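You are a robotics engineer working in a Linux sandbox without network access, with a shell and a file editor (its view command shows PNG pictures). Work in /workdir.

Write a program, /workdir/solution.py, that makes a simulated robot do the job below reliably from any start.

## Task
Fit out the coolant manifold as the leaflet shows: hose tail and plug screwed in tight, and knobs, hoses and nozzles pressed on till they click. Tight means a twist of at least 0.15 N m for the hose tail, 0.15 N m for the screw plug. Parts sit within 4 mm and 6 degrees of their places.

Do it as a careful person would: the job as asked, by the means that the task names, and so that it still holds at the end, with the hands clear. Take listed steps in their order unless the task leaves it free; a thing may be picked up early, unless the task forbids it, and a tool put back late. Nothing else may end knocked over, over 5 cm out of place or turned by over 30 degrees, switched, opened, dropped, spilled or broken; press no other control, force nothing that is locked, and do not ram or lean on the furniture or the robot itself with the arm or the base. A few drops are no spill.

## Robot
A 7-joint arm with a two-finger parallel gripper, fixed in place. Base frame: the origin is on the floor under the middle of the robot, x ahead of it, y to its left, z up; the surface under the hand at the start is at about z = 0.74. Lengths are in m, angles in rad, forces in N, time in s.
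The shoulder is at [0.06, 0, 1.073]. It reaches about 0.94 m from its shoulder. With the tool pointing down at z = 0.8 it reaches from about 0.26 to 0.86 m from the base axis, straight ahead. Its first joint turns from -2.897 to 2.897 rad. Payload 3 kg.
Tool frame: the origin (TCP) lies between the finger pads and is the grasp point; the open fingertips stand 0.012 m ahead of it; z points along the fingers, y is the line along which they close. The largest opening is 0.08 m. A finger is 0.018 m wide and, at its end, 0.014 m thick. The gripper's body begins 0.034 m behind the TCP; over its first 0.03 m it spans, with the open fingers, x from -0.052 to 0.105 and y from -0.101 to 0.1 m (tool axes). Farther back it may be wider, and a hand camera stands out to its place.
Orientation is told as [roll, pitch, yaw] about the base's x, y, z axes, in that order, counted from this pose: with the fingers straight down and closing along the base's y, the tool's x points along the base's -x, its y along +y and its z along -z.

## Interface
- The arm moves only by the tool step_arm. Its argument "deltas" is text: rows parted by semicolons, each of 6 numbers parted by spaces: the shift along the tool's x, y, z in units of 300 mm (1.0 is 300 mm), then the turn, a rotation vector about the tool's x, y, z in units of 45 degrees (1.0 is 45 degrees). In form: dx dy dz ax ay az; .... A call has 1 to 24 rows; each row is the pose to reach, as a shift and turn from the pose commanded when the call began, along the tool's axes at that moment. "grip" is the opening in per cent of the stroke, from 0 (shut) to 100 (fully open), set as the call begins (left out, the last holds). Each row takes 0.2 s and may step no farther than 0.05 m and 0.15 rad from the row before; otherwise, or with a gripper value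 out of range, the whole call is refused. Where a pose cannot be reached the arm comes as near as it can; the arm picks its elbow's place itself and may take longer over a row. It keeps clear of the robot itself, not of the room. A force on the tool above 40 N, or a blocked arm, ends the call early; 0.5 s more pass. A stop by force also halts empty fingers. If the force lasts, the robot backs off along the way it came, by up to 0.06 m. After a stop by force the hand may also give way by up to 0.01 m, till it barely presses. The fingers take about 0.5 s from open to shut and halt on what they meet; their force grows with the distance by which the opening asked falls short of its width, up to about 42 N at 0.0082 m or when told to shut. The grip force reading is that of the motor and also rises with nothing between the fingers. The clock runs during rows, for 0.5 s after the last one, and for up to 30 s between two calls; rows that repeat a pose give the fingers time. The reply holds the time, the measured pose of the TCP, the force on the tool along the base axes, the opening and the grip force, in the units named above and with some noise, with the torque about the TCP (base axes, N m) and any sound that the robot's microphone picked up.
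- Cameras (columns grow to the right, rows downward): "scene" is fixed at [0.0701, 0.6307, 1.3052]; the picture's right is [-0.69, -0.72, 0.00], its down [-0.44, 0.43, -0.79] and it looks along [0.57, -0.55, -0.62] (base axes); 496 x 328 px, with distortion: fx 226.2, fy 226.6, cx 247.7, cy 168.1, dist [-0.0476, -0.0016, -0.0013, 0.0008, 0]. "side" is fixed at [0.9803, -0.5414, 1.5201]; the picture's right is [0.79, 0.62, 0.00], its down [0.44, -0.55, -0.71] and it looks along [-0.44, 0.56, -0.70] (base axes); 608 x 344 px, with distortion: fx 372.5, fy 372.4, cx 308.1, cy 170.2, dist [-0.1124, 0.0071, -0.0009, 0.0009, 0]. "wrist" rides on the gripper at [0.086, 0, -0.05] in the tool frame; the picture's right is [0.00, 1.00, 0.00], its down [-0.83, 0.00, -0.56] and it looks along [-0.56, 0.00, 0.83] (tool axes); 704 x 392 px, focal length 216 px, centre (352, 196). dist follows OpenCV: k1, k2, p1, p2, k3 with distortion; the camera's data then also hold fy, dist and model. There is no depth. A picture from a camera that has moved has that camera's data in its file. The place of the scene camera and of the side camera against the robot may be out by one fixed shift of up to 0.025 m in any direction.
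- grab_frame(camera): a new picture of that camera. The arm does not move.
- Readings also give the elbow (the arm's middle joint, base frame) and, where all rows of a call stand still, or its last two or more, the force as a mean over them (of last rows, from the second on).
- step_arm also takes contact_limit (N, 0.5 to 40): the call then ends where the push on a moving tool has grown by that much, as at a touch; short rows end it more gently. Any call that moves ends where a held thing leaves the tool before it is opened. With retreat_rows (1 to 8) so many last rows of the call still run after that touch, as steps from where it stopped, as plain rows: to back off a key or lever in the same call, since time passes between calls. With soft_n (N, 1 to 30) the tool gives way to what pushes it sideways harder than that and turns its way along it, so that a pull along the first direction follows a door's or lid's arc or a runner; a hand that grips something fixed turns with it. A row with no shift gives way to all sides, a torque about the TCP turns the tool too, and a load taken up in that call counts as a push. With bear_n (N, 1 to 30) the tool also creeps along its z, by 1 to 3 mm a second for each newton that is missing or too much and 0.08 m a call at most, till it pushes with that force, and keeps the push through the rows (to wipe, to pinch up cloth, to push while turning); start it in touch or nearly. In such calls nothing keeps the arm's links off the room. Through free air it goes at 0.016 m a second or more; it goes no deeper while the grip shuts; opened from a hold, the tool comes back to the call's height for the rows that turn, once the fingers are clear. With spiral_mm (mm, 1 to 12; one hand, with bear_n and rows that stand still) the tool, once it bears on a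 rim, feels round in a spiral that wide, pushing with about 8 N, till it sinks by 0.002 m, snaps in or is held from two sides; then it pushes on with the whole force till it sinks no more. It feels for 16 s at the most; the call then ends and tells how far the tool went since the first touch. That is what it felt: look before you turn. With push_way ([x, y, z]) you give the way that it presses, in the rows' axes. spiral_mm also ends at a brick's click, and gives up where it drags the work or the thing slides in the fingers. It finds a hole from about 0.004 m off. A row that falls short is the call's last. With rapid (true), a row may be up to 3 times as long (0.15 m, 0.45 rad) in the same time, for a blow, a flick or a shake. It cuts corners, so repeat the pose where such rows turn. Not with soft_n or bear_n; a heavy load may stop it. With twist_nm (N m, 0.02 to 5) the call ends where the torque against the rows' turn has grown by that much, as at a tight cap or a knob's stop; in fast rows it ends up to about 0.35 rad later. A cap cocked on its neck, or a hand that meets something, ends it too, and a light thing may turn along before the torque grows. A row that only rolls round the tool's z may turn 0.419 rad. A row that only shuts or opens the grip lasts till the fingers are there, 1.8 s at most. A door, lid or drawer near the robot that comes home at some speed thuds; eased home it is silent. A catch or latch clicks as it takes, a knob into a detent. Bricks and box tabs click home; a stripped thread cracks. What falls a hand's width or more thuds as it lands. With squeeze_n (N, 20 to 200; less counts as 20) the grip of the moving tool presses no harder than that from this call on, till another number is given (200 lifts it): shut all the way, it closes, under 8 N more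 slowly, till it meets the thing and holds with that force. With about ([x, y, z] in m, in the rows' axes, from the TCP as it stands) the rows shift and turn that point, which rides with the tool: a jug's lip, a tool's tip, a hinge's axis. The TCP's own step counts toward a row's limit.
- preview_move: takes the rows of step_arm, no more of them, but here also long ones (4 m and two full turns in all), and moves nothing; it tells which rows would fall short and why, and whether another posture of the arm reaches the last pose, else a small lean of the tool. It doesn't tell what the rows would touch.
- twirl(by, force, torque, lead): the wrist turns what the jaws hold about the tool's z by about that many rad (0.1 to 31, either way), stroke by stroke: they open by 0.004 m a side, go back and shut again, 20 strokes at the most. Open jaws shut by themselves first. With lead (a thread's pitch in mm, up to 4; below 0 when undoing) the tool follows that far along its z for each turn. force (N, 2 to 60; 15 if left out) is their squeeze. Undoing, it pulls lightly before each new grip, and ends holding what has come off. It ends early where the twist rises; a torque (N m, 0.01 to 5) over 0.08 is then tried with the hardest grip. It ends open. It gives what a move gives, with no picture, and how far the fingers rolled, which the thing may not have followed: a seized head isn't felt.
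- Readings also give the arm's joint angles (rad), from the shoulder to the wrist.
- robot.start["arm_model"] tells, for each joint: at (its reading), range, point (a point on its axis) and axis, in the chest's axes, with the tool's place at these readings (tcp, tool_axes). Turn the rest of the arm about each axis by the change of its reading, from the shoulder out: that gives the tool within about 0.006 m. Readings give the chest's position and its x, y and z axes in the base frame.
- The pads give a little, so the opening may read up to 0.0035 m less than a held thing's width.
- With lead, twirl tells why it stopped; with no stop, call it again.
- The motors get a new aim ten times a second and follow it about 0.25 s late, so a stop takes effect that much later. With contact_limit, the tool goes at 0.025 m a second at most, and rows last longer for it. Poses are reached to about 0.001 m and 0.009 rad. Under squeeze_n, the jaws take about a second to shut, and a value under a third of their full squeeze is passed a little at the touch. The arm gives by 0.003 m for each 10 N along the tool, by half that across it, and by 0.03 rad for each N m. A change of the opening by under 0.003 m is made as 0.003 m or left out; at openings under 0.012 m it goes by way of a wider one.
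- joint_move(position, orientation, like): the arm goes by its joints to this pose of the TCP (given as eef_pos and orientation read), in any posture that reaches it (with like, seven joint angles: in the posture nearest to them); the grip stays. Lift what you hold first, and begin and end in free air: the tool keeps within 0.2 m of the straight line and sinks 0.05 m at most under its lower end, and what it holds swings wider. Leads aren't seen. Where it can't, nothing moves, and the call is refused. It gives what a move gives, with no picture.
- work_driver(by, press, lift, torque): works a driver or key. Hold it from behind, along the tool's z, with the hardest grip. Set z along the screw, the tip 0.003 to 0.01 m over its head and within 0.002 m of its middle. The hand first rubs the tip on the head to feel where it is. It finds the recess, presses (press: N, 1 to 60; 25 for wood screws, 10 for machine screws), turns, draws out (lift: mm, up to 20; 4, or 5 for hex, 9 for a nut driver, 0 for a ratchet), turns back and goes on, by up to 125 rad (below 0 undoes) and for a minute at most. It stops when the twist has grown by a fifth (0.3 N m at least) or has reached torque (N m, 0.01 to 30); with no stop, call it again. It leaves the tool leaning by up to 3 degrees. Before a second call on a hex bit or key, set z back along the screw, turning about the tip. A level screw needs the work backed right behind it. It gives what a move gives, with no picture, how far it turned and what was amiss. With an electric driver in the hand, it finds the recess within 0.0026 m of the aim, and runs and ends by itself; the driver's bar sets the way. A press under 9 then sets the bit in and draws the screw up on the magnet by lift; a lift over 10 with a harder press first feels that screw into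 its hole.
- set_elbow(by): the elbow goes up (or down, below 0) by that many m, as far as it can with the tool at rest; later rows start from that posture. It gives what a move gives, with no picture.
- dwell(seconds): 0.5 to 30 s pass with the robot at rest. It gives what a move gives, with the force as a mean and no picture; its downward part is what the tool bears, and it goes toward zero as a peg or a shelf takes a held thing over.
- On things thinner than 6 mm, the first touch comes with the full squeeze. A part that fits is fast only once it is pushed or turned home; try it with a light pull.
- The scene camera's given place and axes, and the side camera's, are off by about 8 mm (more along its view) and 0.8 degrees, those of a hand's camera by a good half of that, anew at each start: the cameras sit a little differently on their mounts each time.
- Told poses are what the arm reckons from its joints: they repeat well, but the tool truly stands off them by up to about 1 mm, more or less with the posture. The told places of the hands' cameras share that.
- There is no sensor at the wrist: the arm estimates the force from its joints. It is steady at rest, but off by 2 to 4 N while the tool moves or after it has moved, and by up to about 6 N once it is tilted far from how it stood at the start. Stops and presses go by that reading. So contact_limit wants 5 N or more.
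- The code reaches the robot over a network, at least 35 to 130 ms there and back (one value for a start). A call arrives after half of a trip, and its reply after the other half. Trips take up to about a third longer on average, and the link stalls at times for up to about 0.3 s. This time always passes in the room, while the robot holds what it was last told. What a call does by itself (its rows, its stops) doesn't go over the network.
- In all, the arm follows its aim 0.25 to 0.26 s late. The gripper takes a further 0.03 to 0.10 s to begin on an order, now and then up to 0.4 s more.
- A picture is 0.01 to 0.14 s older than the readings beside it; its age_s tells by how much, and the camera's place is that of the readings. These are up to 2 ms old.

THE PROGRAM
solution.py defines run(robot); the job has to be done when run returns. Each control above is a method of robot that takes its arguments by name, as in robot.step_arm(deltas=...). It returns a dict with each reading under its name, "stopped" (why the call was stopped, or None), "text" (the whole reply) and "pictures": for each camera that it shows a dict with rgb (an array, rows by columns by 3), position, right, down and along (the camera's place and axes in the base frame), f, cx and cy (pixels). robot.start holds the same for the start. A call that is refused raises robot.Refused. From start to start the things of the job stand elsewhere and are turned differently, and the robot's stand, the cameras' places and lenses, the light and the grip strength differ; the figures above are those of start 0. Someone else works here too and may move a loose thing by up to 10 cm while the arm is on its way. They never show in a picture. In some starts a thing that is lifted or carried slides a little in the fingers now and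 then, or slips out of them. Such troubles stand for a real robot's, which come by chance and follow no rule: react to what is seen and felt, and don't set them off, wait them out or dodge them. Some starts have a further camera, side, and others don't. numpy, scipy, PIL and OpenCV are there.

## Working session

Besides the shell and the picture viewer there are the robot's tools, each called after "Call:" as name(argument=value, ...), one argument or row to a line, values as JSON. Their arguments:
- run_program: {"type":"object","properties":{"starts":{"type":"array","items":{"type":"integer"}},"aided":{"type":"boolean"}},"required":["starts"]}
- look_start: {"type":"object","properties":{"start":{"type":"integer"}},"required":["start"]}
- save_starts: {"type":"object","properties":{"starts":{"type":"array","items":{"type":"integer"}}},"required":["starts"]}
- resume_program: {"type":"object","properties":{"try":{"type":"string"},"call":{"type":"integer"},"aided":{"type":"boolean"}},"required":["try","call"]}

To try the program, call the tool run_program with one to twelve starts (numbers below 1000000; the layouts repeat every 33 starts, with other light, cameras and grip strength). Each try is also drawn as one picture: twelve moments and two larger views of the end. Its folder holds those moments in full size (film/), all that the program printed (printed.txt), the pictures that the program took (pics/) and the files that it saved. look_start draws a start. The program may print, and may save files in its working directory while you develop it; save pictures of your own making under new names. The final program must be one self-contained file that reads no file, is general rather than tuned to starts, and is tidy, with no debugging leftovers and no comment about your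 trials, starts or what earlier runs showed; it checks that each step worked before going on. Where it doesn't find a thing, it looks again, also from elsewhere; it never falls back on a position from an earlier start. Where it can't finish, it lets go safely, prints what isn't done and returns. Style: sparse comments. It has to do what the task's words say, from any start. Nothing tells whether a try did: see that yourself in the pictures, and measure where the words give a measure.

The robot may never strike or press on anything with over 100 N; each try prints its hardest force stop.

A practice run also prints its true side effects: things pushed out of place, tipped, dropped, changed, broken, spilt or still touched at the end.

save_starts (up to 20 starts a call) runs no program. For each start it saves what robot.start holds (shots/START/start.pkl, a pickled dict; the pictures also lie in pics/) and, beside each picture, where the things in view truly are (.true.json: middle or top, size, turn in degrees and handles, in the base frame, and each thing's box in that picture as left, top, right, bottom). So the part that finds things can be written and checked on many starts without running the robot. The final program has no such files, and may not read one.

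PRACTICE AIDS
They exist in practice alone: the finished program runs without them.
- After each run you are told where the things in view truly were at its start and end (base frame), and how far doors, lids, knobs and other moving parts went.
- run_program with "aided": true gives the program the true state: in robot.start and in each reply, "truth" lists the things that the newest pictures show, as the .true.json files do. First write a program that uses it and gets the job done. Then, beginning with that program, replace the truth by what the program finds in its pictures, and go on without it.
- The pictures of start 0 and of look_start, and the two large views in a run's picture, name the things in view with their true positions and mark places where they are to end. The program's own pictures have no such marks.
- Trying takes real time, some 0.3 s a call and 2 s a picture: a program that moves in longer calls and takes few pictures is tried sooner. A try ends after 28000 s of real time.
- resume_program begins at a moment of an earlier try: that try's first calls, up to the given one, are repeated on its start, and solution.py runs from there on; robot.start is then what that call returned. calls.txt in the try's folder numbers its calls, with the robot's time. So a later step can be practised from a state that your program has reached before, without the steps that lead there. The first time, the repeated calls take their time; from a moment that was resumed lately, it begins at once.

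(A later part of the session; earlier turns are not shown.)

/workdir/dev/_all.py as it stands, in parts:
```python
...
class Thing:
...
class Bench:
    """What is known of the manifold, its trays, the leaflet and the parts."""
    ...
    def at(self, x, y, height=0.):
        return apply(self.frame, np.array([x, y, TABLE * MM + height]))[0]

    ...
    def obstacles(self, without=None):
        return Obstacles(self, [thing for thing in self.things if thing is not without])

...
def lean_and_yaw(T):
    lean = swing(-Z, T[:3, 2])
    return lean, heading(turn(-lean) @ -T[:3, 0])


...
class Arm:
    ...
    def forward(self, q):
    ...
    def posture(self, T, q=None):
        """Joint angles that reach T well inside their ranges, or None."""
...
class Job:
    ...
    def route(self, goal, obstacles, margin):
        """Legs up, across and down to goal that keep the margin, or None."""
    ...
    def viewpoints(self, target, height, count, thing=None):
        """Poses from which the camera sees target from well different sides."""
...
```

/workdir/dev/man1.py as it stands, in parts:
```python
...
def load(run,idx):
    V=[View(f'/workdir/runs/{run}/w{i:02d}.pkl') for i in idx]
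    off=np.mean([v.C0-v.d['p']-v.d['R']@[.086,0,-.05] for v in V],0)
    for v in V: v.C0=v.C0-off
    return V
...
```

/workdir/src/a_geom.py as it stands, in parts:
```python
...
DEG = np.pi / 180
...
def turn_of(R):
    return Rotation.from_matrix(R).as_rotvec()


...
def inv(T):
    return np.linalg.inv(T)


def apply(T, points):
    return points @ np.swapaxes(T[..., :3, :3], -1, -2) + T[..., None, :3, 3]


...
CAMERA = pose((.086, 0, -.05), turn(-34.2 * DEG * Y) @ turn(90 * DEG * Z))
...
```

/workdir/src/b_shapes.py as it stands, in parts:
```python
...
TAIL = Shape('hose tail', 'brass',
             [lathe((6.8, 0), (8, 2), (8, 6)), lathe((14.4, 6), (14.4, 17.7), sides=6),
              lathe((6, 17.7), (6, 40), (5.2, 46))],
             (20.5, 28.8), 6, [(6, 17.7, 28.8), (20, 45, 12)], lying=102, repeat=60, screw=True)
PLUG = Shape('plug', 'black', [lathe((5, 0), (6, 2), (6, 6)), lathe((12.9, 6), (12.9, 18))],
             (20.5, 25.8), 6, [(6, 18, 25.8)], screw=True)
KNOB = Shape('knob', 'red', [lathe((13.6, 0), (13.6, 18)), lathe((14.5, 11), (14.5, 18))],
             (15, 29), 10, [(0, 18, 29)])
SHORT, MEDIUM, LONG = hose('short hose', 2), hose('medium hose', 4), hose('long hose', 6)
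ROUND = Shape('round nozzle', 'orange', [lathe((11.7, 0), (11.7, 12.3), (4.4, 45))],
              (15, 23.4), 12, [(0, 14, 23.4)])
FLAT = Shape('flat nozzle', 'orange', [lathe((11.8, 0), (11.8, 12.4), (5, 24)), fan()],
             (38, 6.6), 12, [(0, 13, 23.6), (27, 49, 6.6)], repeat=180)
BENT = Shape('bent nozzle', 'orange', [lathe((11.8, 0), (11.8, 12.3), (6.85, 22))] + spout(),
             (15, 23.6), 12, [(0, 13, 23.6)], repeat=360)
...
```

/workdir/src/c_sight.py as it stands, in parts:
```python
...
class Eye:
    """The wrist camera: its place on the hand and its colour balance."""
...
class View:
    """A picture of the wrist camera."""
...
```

Call:
run_program(
  starts=[0,13,14],
  aided=true,
)

```text
start 0: the program ran to its end; ended at 70 s after 36 calls; force stops 0; side effects: none; picture: runs/008_start0/film.png
truly, at the start (base frame, m): hose tail middle [0.774, -0.011, 0.751], turned -126.0 degrees; screw plug middle [0.559, -0.414, 0.749], turned 88.0 degrees; tap knob middle [0.655, -0.25, 0.773], turned -91.0 degrees; tap knob middle [0.681, -0.331, 0.773], turned -89.0 degrees; tap knob middle [0.631, -0.365, 0.773], turned -90.0 degrees; short hose middle [0.705, 0.235, 0.8], turned -90.0 degrees; medium hose middle [0.705, 0.365, 0.82], turned -90.0 degrees; long hose middle [0.705, 0.3, 0.84], turned -90.0 degrees; round nozzle middle [0.66, 0.242, 0.787], turned -101.0 degrees; flat nozzle middle [0.631, 0.3, 0.789], turned -90.0 degrees; bent nozzle middle [0.631, 0.358, 0.786], turned -90.0 degrees
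truly, at the end (base frame, m): hose tail middle [0.774, -0.011, 0.751], turned -126.0 degrees; screw plug middle [0.559, -0.414, 0.749], turned 88.0 degrees; tap knob middle [0.655, -0.25, 0.773], turned -91.0 degrees; tap knob middle [0.681, -0.331, 0.773], turned -89.0 degrees; tap knob middle [0.631, -0.365, 0.773], turned -90.0 degrees; short hose middle [0.705, 0.235, 0.8], turned -90.0 degrees; medium hose middle [0.705, 0.365, 0.82], turned -90.0 degrees; long hose middle [0.705, 0.3, 0.84], turned -90.0 degrees; round nozzle middle [0.66, 0.242, 0.787], turned -101.0 degrees; flat nozzle middle [0.631, 0.3, 0.789], turned -90.0 degrees; bent nozzle middle [0.631, 0.358, 0.786], turned -90.0 degrees; leaflet middle [0.932, 0.003, 0.873], turned -86.0 degrees
[5] calib 0.99 [0.6578 0.0011 0.7704] 0.09 eye [ 3.5  0.1 -1.8] [ 0.05 -0.14 -0.28] cpu 0.2
[5] leaflet [ 0.1822 -0.0022] 3.6
[24] calib 0.98 [0.6582 0.0005 0.7694] 0.14 eye [ 3.  -2.1 -0.5] [-0.23 -0.15 -0.33] cpu 0.6
[24] leaflet [ 0.1833 -0.0022] 3.6
[24] found 11 of 11 cpu 6.1 views 10 missing []
Traceback (most recent call last):
  File "solution.py", line 1214, in run
    try: Job(Spy(robot)).set_up()
         ~~~~~~~~~~~~~~~~~~~~~~^^
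  File "solution.py", line 1199, in g
    r = f(self, *a, **k)
  File "solution.py", line 1151, in set_up
    close += self.views_from(self.viewpoints(bench.at(0, y, .04), height, 3))
             ~~~~~~~~~~~~~~~^^^^^^^^^^^^^^^^^^^^^^^^^^^^^^^^^^^^^^^^^^^^^^^^^
  File "solution.py", line 1076, in views_from
    self.travel(T)
    ~~~~~~~~~~~^^^
  File "solution.py", line 1040, in travel
    raise Trouble('no free way there')
<run_path>.Trouble: no free way there

start 13: the program ran to its end; ended at 86 s after 44 calls; force stops 0; side effects: none; picture: runs/008_start13/film.png
truly, at the start (base frame, m): hose tail middle [0.88, 0.162, 0.751], turned 108.0 degrees; screw plug middle [0.659, 0.351, 0.749], turned -175.0 degrees; tap knob middle [0.692, 0.261, 0.773], turned -42.0 degrees; tap knob middle [0.742, 0.222, 0.773], turned -50.0 degrees; tap knob middle [0.775, 0.188, 0.773], turned -45.0 degrees; short hose middle [0.403, 0.665, 0.8], turned -45.0 degrees; medium hose middle [0.311, 0.757, 0.82], turned -45.0 degrees; long hose middle [0.357, 0.711, 0.84], turned -45.0 degrees; round nozzle middle [0.358, 0.634, 0.787], turned -45.0 degrees; flat nozzle middle [0.304, 0.658, 0.789], turned -45.0 degrees; bent nozzle middle [0.263, 0.699, 0.786], turned -45.0 degrees
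truly, at the end (base frame, m): hose tail middle [0.88, 0.162, 0.751], turned 108.0 degrees; screw plug middle [0.659, 0.351, 0.749], turned -175.0 degrees; tap knob middle [0.692, 0.261, 0.773], turned -42.0 degrees; tap knob middle [0.742, 0.222, 0.773], turned -50.0 degrees; tap knob middle [0.775, 0.188, 0.773], turned -45.0 degrees; short hose middle [0.403, 0.665, 0.8], turned -45.0 degrees; medium hose middle [0.311, 0.757, 0.82], turned -45.0 degrees; long hose middle [0.357, 0.711, 0.84], turned -45.0 degrees; round nozzle middle [0.358, 0.634, 0.787], turned -45.0 degrees; flat nozzle middle [0.304, 0.658, 0.789], turned -45.0 degrees; bent nozzle middle [0.263, 0.699, 0.786], turned -45.0 degrees; leaflet middle [0.768, 0.523, 0.873], turned -31.0 degrees
[5] calib 0.97 [0.5347 0.4647 0.769 ] 45.09 eye [-5.4 -2.3 -5.2] [0.36 0.2  0.18] cpu 0.1
[5] leaflet [ 0.1178 -0.1467] 14.2
[23] calib 0.98 [0.5346 0.4647 0.7693] 45.06 eye [-5.1 -3.3 -5.2] [0.18 0.18 0.23] cpu 0.4
[23] leaflet [ 0.1167 -0.1444] 14.2
[23] found 11 of 11 cpu 7.2 views 10 missing []
[44] calib 0.94 [0.5357 0.465  0.7727] 45.03 eye [-5.5 -1.3 -7.3] [0.06 0.13 0.21] cpu 1.5
[44] leaflet [ 0.1178 -0.1444] 14.2
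[44]    long hose at [0.3573 0.7105 0.8407] tilt 0.0 head -1 | err [ 0.3 -0.5  0.7] tilt 0 yaw -45.0
[44]    medium hose at [0.3112 0.7566 0.8207] tilt 0.0 head 1 | err [ 0.2 -0.4  0.7] tilt 0 yaw -45.0
[44]    short hose at [0.4032 0.6647 0.801 ] tilt 0.0 head 3 | err [ 0.2 -0.3  1. ] tilt 0 yaw -45.0
[44]    flat nozzle at [0.3042 0.6574 0.7903] tilt 0.0 head 45 | err [ 0.2 -0.6  1.3] tilt 0 yaw -45.0
[44]    knob at [0.6923 0.2608 0.7739] tilt 0.0 head -1 | err [ 0.3 -0.2  0.9] tilt 0 yaw -42.0
[44]    bent nozzle at [0.2632 0.6986 0.7867] tilt 0.0 head 44 | err [ 0.2 -0.4  0.7] tilt 0 yaw -45.0
[44]    round nozzle at [0.3582 0.6336 0.7878] tilt 0.0 head 5 | err [ 0.2 -0.4  0.8] tilt 0 yaw -45.0
[44]    knob at [0.7744 0.1877 0.7735] tilt 0.0 head 1 | err [-0.6 -0.3  0.5] tilt 0 yaw -45.0
[44]    knob at [0.7412 0.2223 0.7735] tilt 0.0 head 1 | err [-0.8  0.3  0.5] tilt 0 yaw -50.0
[44]    hose tail at [0.8803 0.1616 0.7514] tilt 101.0 head 18 | err [ 0.3 -0.4  0.4] tilt 102 yaw 108.0
[44]    plug at [0.6589 0.3506 0.7496] tilt 0.0 head 2 | err [-0.1 -0.4  0.6] tilt 0 yaw -175.0
[44] setup cpu 12 real 61

start 14: the program ran to its end; ended at 84 s after 41 calls; force stops 0; side effects: none; picture: runs/008_start14/film.png
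truly, at the start (base frame, m): hose tail middle [0.872, 0.297, 0.751], turned 31.0 degrees; screw plug middle [0.924, 0.129, 0.749], turned 169.0 degrees; tap knob middle [0.745, 0.249, 0.773], turned -60.0 degrees; tap knob middle [0.764, 0.197, 0.773], turned -45.0 degrees; tap knob middle [0.834, 0.228, 0.773], turned -31.0 degrees; short hose middle [0.439, 0.63, 0.8], turned -45.0 degrees; medium hose middle [0.347, 0.722, 0.82], turned -45.0 degrees; long hose middle [0.393, 0.676, 0.84], turned -45.0 degrees; round nozzle middle [0.386, 0.577, 0.787], turned -45.0 degrees; flat nozzle middle [0.34, 0.623, 0.789], turned -45.0 degrees; bent nozzle middle [0.299, 0.664, 0.786], turned -45.0 degrees
truly, at the end (base frame, m): hose tail middle [0.872, 0.297, 0.751], turned 31.0 degrees; screw plug middle [0.924, 0.129, 0.749], turned 169.0 degrees; tap knob middle [0.745, 0.249, 0.773], turned -60.0 degrees; tap knob middle [0.764, 0.197, 0.773], turned -45.0 degrees; tap knob middle [0.834, 0.228, 0.773], turned -31.0 degrees; short hose middle [0.439, 0.63, 0.8], turned -45.0 degrees; medium hose middle [0.347, 0.722, 0.82], turned -45.0 degrees; long hose middle [0.393, 0.676, 0.84], turned -45.0 degrees; round nozzle middle [0.386, 0.577, 0.787], turned -45.0 degrees; flat nozzle middle [0.34, 0.623, 0.789], turned -45.0 degrees; bent nozzle middle [0.299, 0.664, 0.786], turned -45.0 degrees; leaflet middle [0.738, 0.56, 0.873], turned -52.0 degrees
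[5] calib 0.99 [0.5708 0.429  0.7717] 45.06 eye [-1.2 -2.8 -2.4] [0.21 0.01 0.05] cpu 0.1
[5] leaflet [ 0.1189 -0.0156] -6.2
[23] calib 0.98 [0.5709 0.4292 0.7712] 45.06 eye [-1.6 -4.5 -1.8] [-0.03  0.07  0.07] cpu 0.5
[23] leaflet [ 0.12   -0.0156] -6.7
[23] found 11 of 11 cpu 7.9 views 10 missing []
[41] calib 0.95 [0.571  0.4296 0.7719] 44.9 eye [-1.1 -4.6 -2.1] [-0.14 -0.04  0.17] cpu 1.0
[41] leaflet [ 0.12   -0.0156] -6.2
[41]    long hose at [0.3929 0.675  0.8401] tilt 0.0 head 1 | err [-0.1 -1.   0.1] tilt 0 yaw -45.0
[41]    medium hose at [0.347  0.7212 0.8202] tilt 0.0 head 1 | err [ 0.  -0.8  0.2] tilt 0 yaw -45.0
[41]    flat nozzle at [0.3395 0.6219 0.7898] tilt 0.0 head 44 | err [-0.5 -1.1  0.8] tilt 0 yaw -45.0
[41]    short hose at [0.439  0.6289 0.8004] tilt 0.0 head -0 | err [-0.  -1.1  0.4] tilt 0 yaw -45.0
[41]    round nozzle at [0.3858 0.5759 0.7864] tilt 0.0 head 4 | err [-0.2 -1.1 -0.6] tilt 0 yaw -45.0
[41]    bent nozzle at [0.2984 0.6631 0.7863] tilt 0.0 head 44 | err [-0.6 -0.9  0.3] tilt 0 yaw -45.0
[41]    knob at [0.7439 0.2489 0.7736] tilt 0.0 head -5 | err [-1.1 -0.1  0.6] tilt 0 yaw -60.0
[41]    knob at [0.8334 0.2285 0.7725] tilt 0.0 head 2 | err [-0.6  0.5 -0.5] tilt 0 yaw -31.0
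[41]    knob at [0.7633 0.1964 0.7734] tilt 0.0 head -3 | err [-0.7 -0.6  0.4] tilt 0 yaw -45.0
[41]    plug at [0.9234 0.1286 0.7493] tilt 180.0 head -1 | err [-0.6 -0.4  0.3] tilt 180 yaw 169.0
[41]    hose tail at [0.8718 0.2977 0.749 ] tilt 104.2 head -57 | err [-0.2  0.7 -2. ] tilt 102 yaw 31.0
[41] setup cpu 12 real 57
```

```bash
cd /workdir; cat >> dev/core.py <<'E'
SH={s.name:s for s in (TAIL,PLUG,KNOB,SHORT,MEDIUM,LONG,ROUND,FLAT,BENT)}
class FakeRobot:
    def __init__(s,n): s.start=pickle.load(open(f'/workdir/shots/{n%33 if n%33<20 else 0}/start.pkl','rb'))
def rundir(r): return r if r.startswith('/') else f'/workdir/runs/{r}'
def loadview(r,i,eye=None):
    d=pickle.load(open(f'{rundir(r)}/v{i:03d}.pkl','rb'))
    if eye is None: eye=Eye.__new__(Eye); eye.mount,eye.gain=d['mount'],d['gain']
    v=View(eye,dict(d['pic'],rgb=cv2.imdecode(d['png'],1)),d['position'],d['gap']); v.d=d; v.n=i; return v
def loadjob(r,i):
    v=loadview(r,i); j=Job(FakeRobot(int(r.split('start')[1].split('_')[0]))); j.eye=v.eye; d=v.d
    j.bench=Bench(d['frame']); j.bench.leaflet=d['leaflet']
    for n,T,s in d['things']:
        t=Thing(SH[n],T); t.seated=s; j.bench.things.append(t)
    j.arm.T,j.arm.q,j.arm.gap=v.tool,d['q'],d['gap']
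    return j,v
def lastview(r): return len(glob.glob(rundir(r)+'/v*.pkl'))-1
E
cat > /tmp/t.py <<'E'
import sys; sys.path.insert(0,'/workdir/dev')
from core import *
r='008_start0'; n=lastview(r); j,v=loadjob(r,n); print(n,j.arm.q,j.arm.T[:3,3],j.arm.yaw/DEG)
for i in range(n+1):
    v=loadview(r,i); print(i,v.d['q'],j.arm.posture(v.tool), (v.d['pic']['position']-apply(v.tool,CAMERA[:3,3])[0])*1000)
for y,h in ((.06, .075), (-.06, .075), (0, .1)):
  for T in j.viewpoints(j.bench.at(0,y,.04),h,3):
    q=j.arm.posture(T); ob=j.bench.obstacles(); t=time.time(); L=j.route(T,ob,.014)
    print(T[:3,3],lean_and_yaw(T),q,L and [len(l) for l in L],round(time.time()-t,2))
E
python3 /tmp/t.py
```

```text
16 [-0.14   0.471  0.038  2.028 -0.017  0.642  1.651] [ 0.658  -0.0605  0.8524] -99.88143871801162
0 [ 0.028 -0.024  0.168  2.323  0.005  0.841  0.506] [ 0.1969 -0.024  -0.0002  2.3229 -0.0009  0.8423  0.5108] [-1.1716 -1.5564  1.0513]
1 [-0.147 -0.028 -0.058  2.327 -0.002  0.841 -0.494] [-0.2034 -0.0267  0.0002  2.3254  0.0008  0.8423 -0.4928] [-0.9382 -1.6608  0.8612]
2 [-0.349  0.08  -0.262  2.286  0.024  0.78  -0.625] [-0.6067  0.0765 -0.0022  2.2871 -0.0066  0.7816 -0.6015] [-0.4902 -1.6279  0.7053]
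3 [-0.058 -0.188  0.063  2.606  0.019  0.723 -0.017] [ 0.0032 -0.1884  0.0002  2.6053  0.0014  0.7239 -0.0032] [-0.9624 -1.58    0.8674]
4 [ 0.22   0.086  0.393  2.286 -0.049  0.777  0.644] [ 0.6136  0.0781 -0.0008  2.2863 -0.0024  0.7766  0.6119] [-0.9363 -1.4354  0.91  ]
5 [ 0.408  0.888  0.288  1.037 -0.232  1.246  0.672] [0.5743 0.8668 0.0008 1.0434 0.0025 1.2321 0.5791] [-0.7272 -1.6323  1.183 ]
6 [-0.028  1.087  0.791  0.977 -0.274  1.29  -1.588] [ 0.3235  0.9452  0.0946  0.9726  0.3525  1.3029 -1.8226] [-0.2606 -1.7939  0.6481]
7 [-0.586  0.833  0.805  1.344 -0.483  1.389 -2.56 ] [-0.0462  0.6672  0.0145  1.3587  0.0568  1.316  -2.8412] [-0.387  -1.7824  1.2132]
8 [-0.36   0.445  0.405  1.796 -0.216  0.939  0.14 ] [ 0.0048  0.413  -0.0014  1.7996 -0.0041  0.9258  0.007 ] [-0.9423 -2.2798  0.673 ]
9 [-0.696  0.949  0.194  0.915 -0.162  1.293 -0.541] [-0.595   0.9404  0.0001  0.9156  0.0001  1.2868 -0.5984] [-0.6477 -1.5522  1.0193]
10 [-0.237  0.744 -0.25   1.381 -0.293  0.948  1.492] [-0.3294  0.7331 -0.1219  1.3734 -0.3952  0.9693  1.5431] [-0.5151 -1.3166  1.007 ]
11 [ 0.038  0.475  0.063  2.019 -0.049  0.654  1.881] [ 0.1016  0.4749 -0.0006  2.0185 -0.0016  0.6557  1.85  ] [-0.702  -1.157   0.9815]
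12 [-0.276  0.508  0.382  2.021 -0.3    0.661  0.295] [ 0.1016  0.4712 -0.0004  2.0291 -0.0011  0.6382  0.0989] [-1.144  -1.6494  0.9699]
13 [-0.576  0.606  0.698  2.    -0.564  0.74  -1.281] [ 0.0959  0.4706  0.0032  2.0266  0.008   0.6475 -1.6539] [-0.4978 -1.5255  0.9596]
14 [-0.744  0.59   0.663  2.005 -0.543  0.723 -1.492] [-0.0981  0.4687 -0.0003  2.0312 -0.0005  0.639  -1.8451] [-0.5691 -1.5679  1.0068]
15 [-0.44   0.503  0.349  2.016 -0.279  0.67   0.089] [-0.0933  0.4732 -0.0035  2.0222 -0.0086  0.6484 -0.0896] [-0.75   -1.6171  1.1439]
16 [-0.14   0.471  0.038  2.028 -0.017  0.642  1.651] [-0.1046  0.4707  0.0032  2.0277  0.0078  0.6425  1.6352] [-0.5974 -1.6186  0.9679]
[0.6581 0.0605 0.8524] (array([ 0., -0.,  0.]), np.float64(-1.7429152947643547)) [ 0.101   0.4712  0.      2.0267 -0.      0.6436  1.844 ] [5] 0.01
[0.6581 0.0605 0.8524] (array([ 0., -0.,  0.]), np.float64(0.00241395722997492)) [ 0.1011  0.4708  0.      2.0274 -0.      0.6433  0.0987] [15] 0.01
[0.6581 0.0605 0.8524] (array([ 0., -0.,  0.]), np.float64(1.7477432092243044)) [ 0.1008  0.4708 -0.0001  2.0274  0.      0.6433 -1.647 ] [30] 0.02
[ 0.6584 -0.0595  0.8524] (array([ 0., -0.,  0.]), np.float64(-1.7429152947643547)) [-0.0988  0.4715  0.      2.0261 -0.      0.6439  1.6441] [1] 0.0
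[ 0.6584 -0.0595  0.8524] (array([ 0., -0.,  0.]), np.float64(0.00241395722997492)) [-0.0989  0.4711 -0.      2.0268 -0.      0.6436 -0.1012] [15] 0.01
[ 0.6584 -0.0595  0.8524] (array([ 0., -0.,  0.]), np.float64(1.7477432092243044)) [-0.0991  0.4713 -0.0001  2.0266  0.      0.6436 -1.8469] [30] 0.02
[0.6618 0.021  0.8752] (array([-0.2063,  0.0359,  0.    ]), np.float64(-1.7429152947643547)) [ 0.1607  0.4528 -0.0895  1.9759 -0.2331  0.7806  1.9933] None 0.84
[0.6582 0.0005 0.8774] (array([ 0., -0.,  0.]), np.float64(0.00241395722997492)) [ 0.0011  0.415   0.      2.0393 -0.      0.6873 -0.0013] [15] 0.01
[0.6582 0.0005 0.8774] (array([ 0., -0.,  0.]), np.float64(2.0968090596231708)) [ 0.0008  0.4151 -0.0001  2.039   0.      0.6874 -2.096 ] [33] 0.02
```

```bash
cd /workdir; cat > /tmp/t.py <<'E'
import sys; sys.path.insert(0,'/workdir/dev')
from core import *
def track(arm,q,poses,k,W=np.ones(7)):
    for T in poses:
        for _ in range(4):
            now,J=arm.forward(q); e=np.r_[T[:3,3]-now[:3,3],.3*turn_of(T[:3,:3]@now[:3,:3].T)]
            P=J.T@np.linalg.inv(J@J.T+1e-5*np.eye(6)); q=q+P@e-k/4*q[2]*(np.eye(7)-P@J)[2]
    return q
for r in ('008_start0','008_start14'):
  n=lastview(r)
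  for i in range(2,n):
    j,v=loadjob(r,i); w=loadview(r,i+1); L=j.route(w.tool,j.bench.obstacles(),.014)
    if not L: continue
    P=np.concatenate(L)
    print(i,len(P),w.d['q'],[round(track(j.arm,j.arm.q,P,k)[2],2) for k in (0,.03,.1)])
E
python3 /tmp/t.py
```

```text
2 11 [-0.058 -0.188  0.063  2.606  0.019  0.723 -0.017] [np.float64(0.07), np.float64(0.08), np.float64(0.1)]
3 10 [ 0.22   0.086  0.393  2.286 -0.049  0.777  0.644] [np.float64(0.4), np.float64(0.37), np.float64(0.3)]
4 9 [ 0.408  0.888  0.288  1.037 -0.232  1.246  0.672] [np.float64(0.31), np.float64(0.27), np.float64(0.2)]
5 21 [-0.028  1.087  0.791  0.977 -0.274  1.29  -1.588] [np.float64(0.77), np.float64(0.64), np.float64(0.42)]
6 13 [-0.586  0.833  0.805  1.344 -0.483  1.389 -2.56 ] [np.float64(0.81), np.float64(0.69), np.float64(0.44)]
7 26 [-0.36   0.445  0.405  1.796 -0.216  0.939  0.14 ] [np.float64(0.38), np.float64(0.21), np.float64(-0.0)]
8 15 [-0.696  0.949  0.194  0.915 -0.162  1.293 -0.541] [np.float64(0.24), np.float64(0.18), np.float64(0.1)]
9 19 [-0.237  0.744 -0.25   1.381 -0.293  0.948  1.492] [np.float64(-0.27), np.float64(-0.26), np.float64(-0.24)]
10 15 [ 0.038  0.475  0.063  2.019 -0.049  0.654  1.881] [np.float64(0.04), np.float64(0.06), np.float64(0.09)]
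11 15 [-0.276  0.508  0.382  2.021 -0.3    0.661  0.295] [np.float64(0.38), np.float64(0.35), np.float64(0.28)]
12 15 [-0.576  0.606  0.698  2.    -0.564  0.74  -1.281] [np.float64(0.7), np.float64(0.63), np.float64(0.48)]
13 4 [-0.744  0.59   0.663  2.005 -0.543  0.723 -1.492] [np.float64(0.67), np.float64(0.65), np.float64(0.6)]
14 15 [-0.44   0.503  0.349  2.016 -0.279  0.67   0.089] [np.float64(0.35), np.float64(0.28), np.float64(0.15)]
15 15 [-0.14   0.471  0.038  2.028 -0.017  0.642  1.651] [np.float64(0.04), np.float64(0.01), np.float64(-0.03)]
2 11 [ 0.504  0.01   0.168  2.374 -0.01   0.752 -0.108] [np.float64(0.15), np.float64(0.15), np.float64(0.13)]
3 10 [ 0.806  0.166  0.438  2.183 -0.096  0.808  0.522] [np.float64(0.43), np.float64(0.39), np.float64(0.31)]
4 8 [ 1.091  0.717  0.278  1.388 -0.361  0.901  0.702] [np.float64(0.33), np.float64(0.3), np.float64(0.23)]
5 19 [ 0.616  1.035  0.785  1.107 -0.267  1.119 -1.349] [np.float64(0.79), np.float64(0.69), np.float64(0.49)]
6 18 [ 0.471  0.656  0.305  1.436 -0.202  1.086  0.026] [np.float64(0.32), np.float64(0.2), np.float64(0.02)]
7 19 [ 0.995  0.789 -0.124  1.237 -0.333  1.257  1.986] [np.float64(-0.12), np.float64(-0.14), np.float64(-0.15)]
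8 17 [ 0.059  1.012  0.192  0.857 -0.124  1.082 -0.244] [np.float64(0.2), np.float64(0.19), np.float64(0.18)]
9 22 [ 0.005  1.016  0.428  0.913 -0.532  1.082 -2.47 ] [np.float64(0.44), np.float64(0.37), np.float64(0.24)]
10 16 [ 0.305  0.719  0.553  1.723 -0.482  0.84  -1.45 ] [np.float64(0.52), np.float64(0.44), np.float64(0.3)]
11 15 [ 0.574  0.639  0.237  1.751 -0.202  0.775  0.124] [np.float64(0.24), np.float64(0.18), np.float64(0.08)]
12 15 [ 0.862  0.625 -0.082  1.754  0.073  0.768  1.702] [np.float64(-0.08), np.float64(-0.09), np.float64(-0.11)]
13 5 [ 0.707  0.653 -0.11   1.707  0.087  0.787  1.515] [np.float64(-0.11), np.float64(-0.1), np.float64(-0.09)]
14 15 [ 0.421  0.667  0.215  1.695 -0.188  0.801 -0.061] [np.float64(0.21), np.float64(0.2), np.float64(0.18)]
15 15 [ 0.15   0.735  0.531  1.695 -0.469  0.838 -1.648] [np.float64(0.53), np.float64(0.48), np.float64(0.37)]
16 3 [ 0.155  0.698  0.628  1.719 -0.499  0.892 -1.885] [np.float64(0.63), np.float64(0.61), np.float64(0.57)]
17 18 [ 0.476  0.606  0.251  1.737 -0.195  0.826  0.031] [np.float64(0.25), np.float64(0.18), np.float64(0.05)]
18 17 [ 0.913  0.621 -0.162  1.7   -0.152  0.869  1.838] [np.float64(-0.16), np.float64(-0.17), np.float64(-0.17)]
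```

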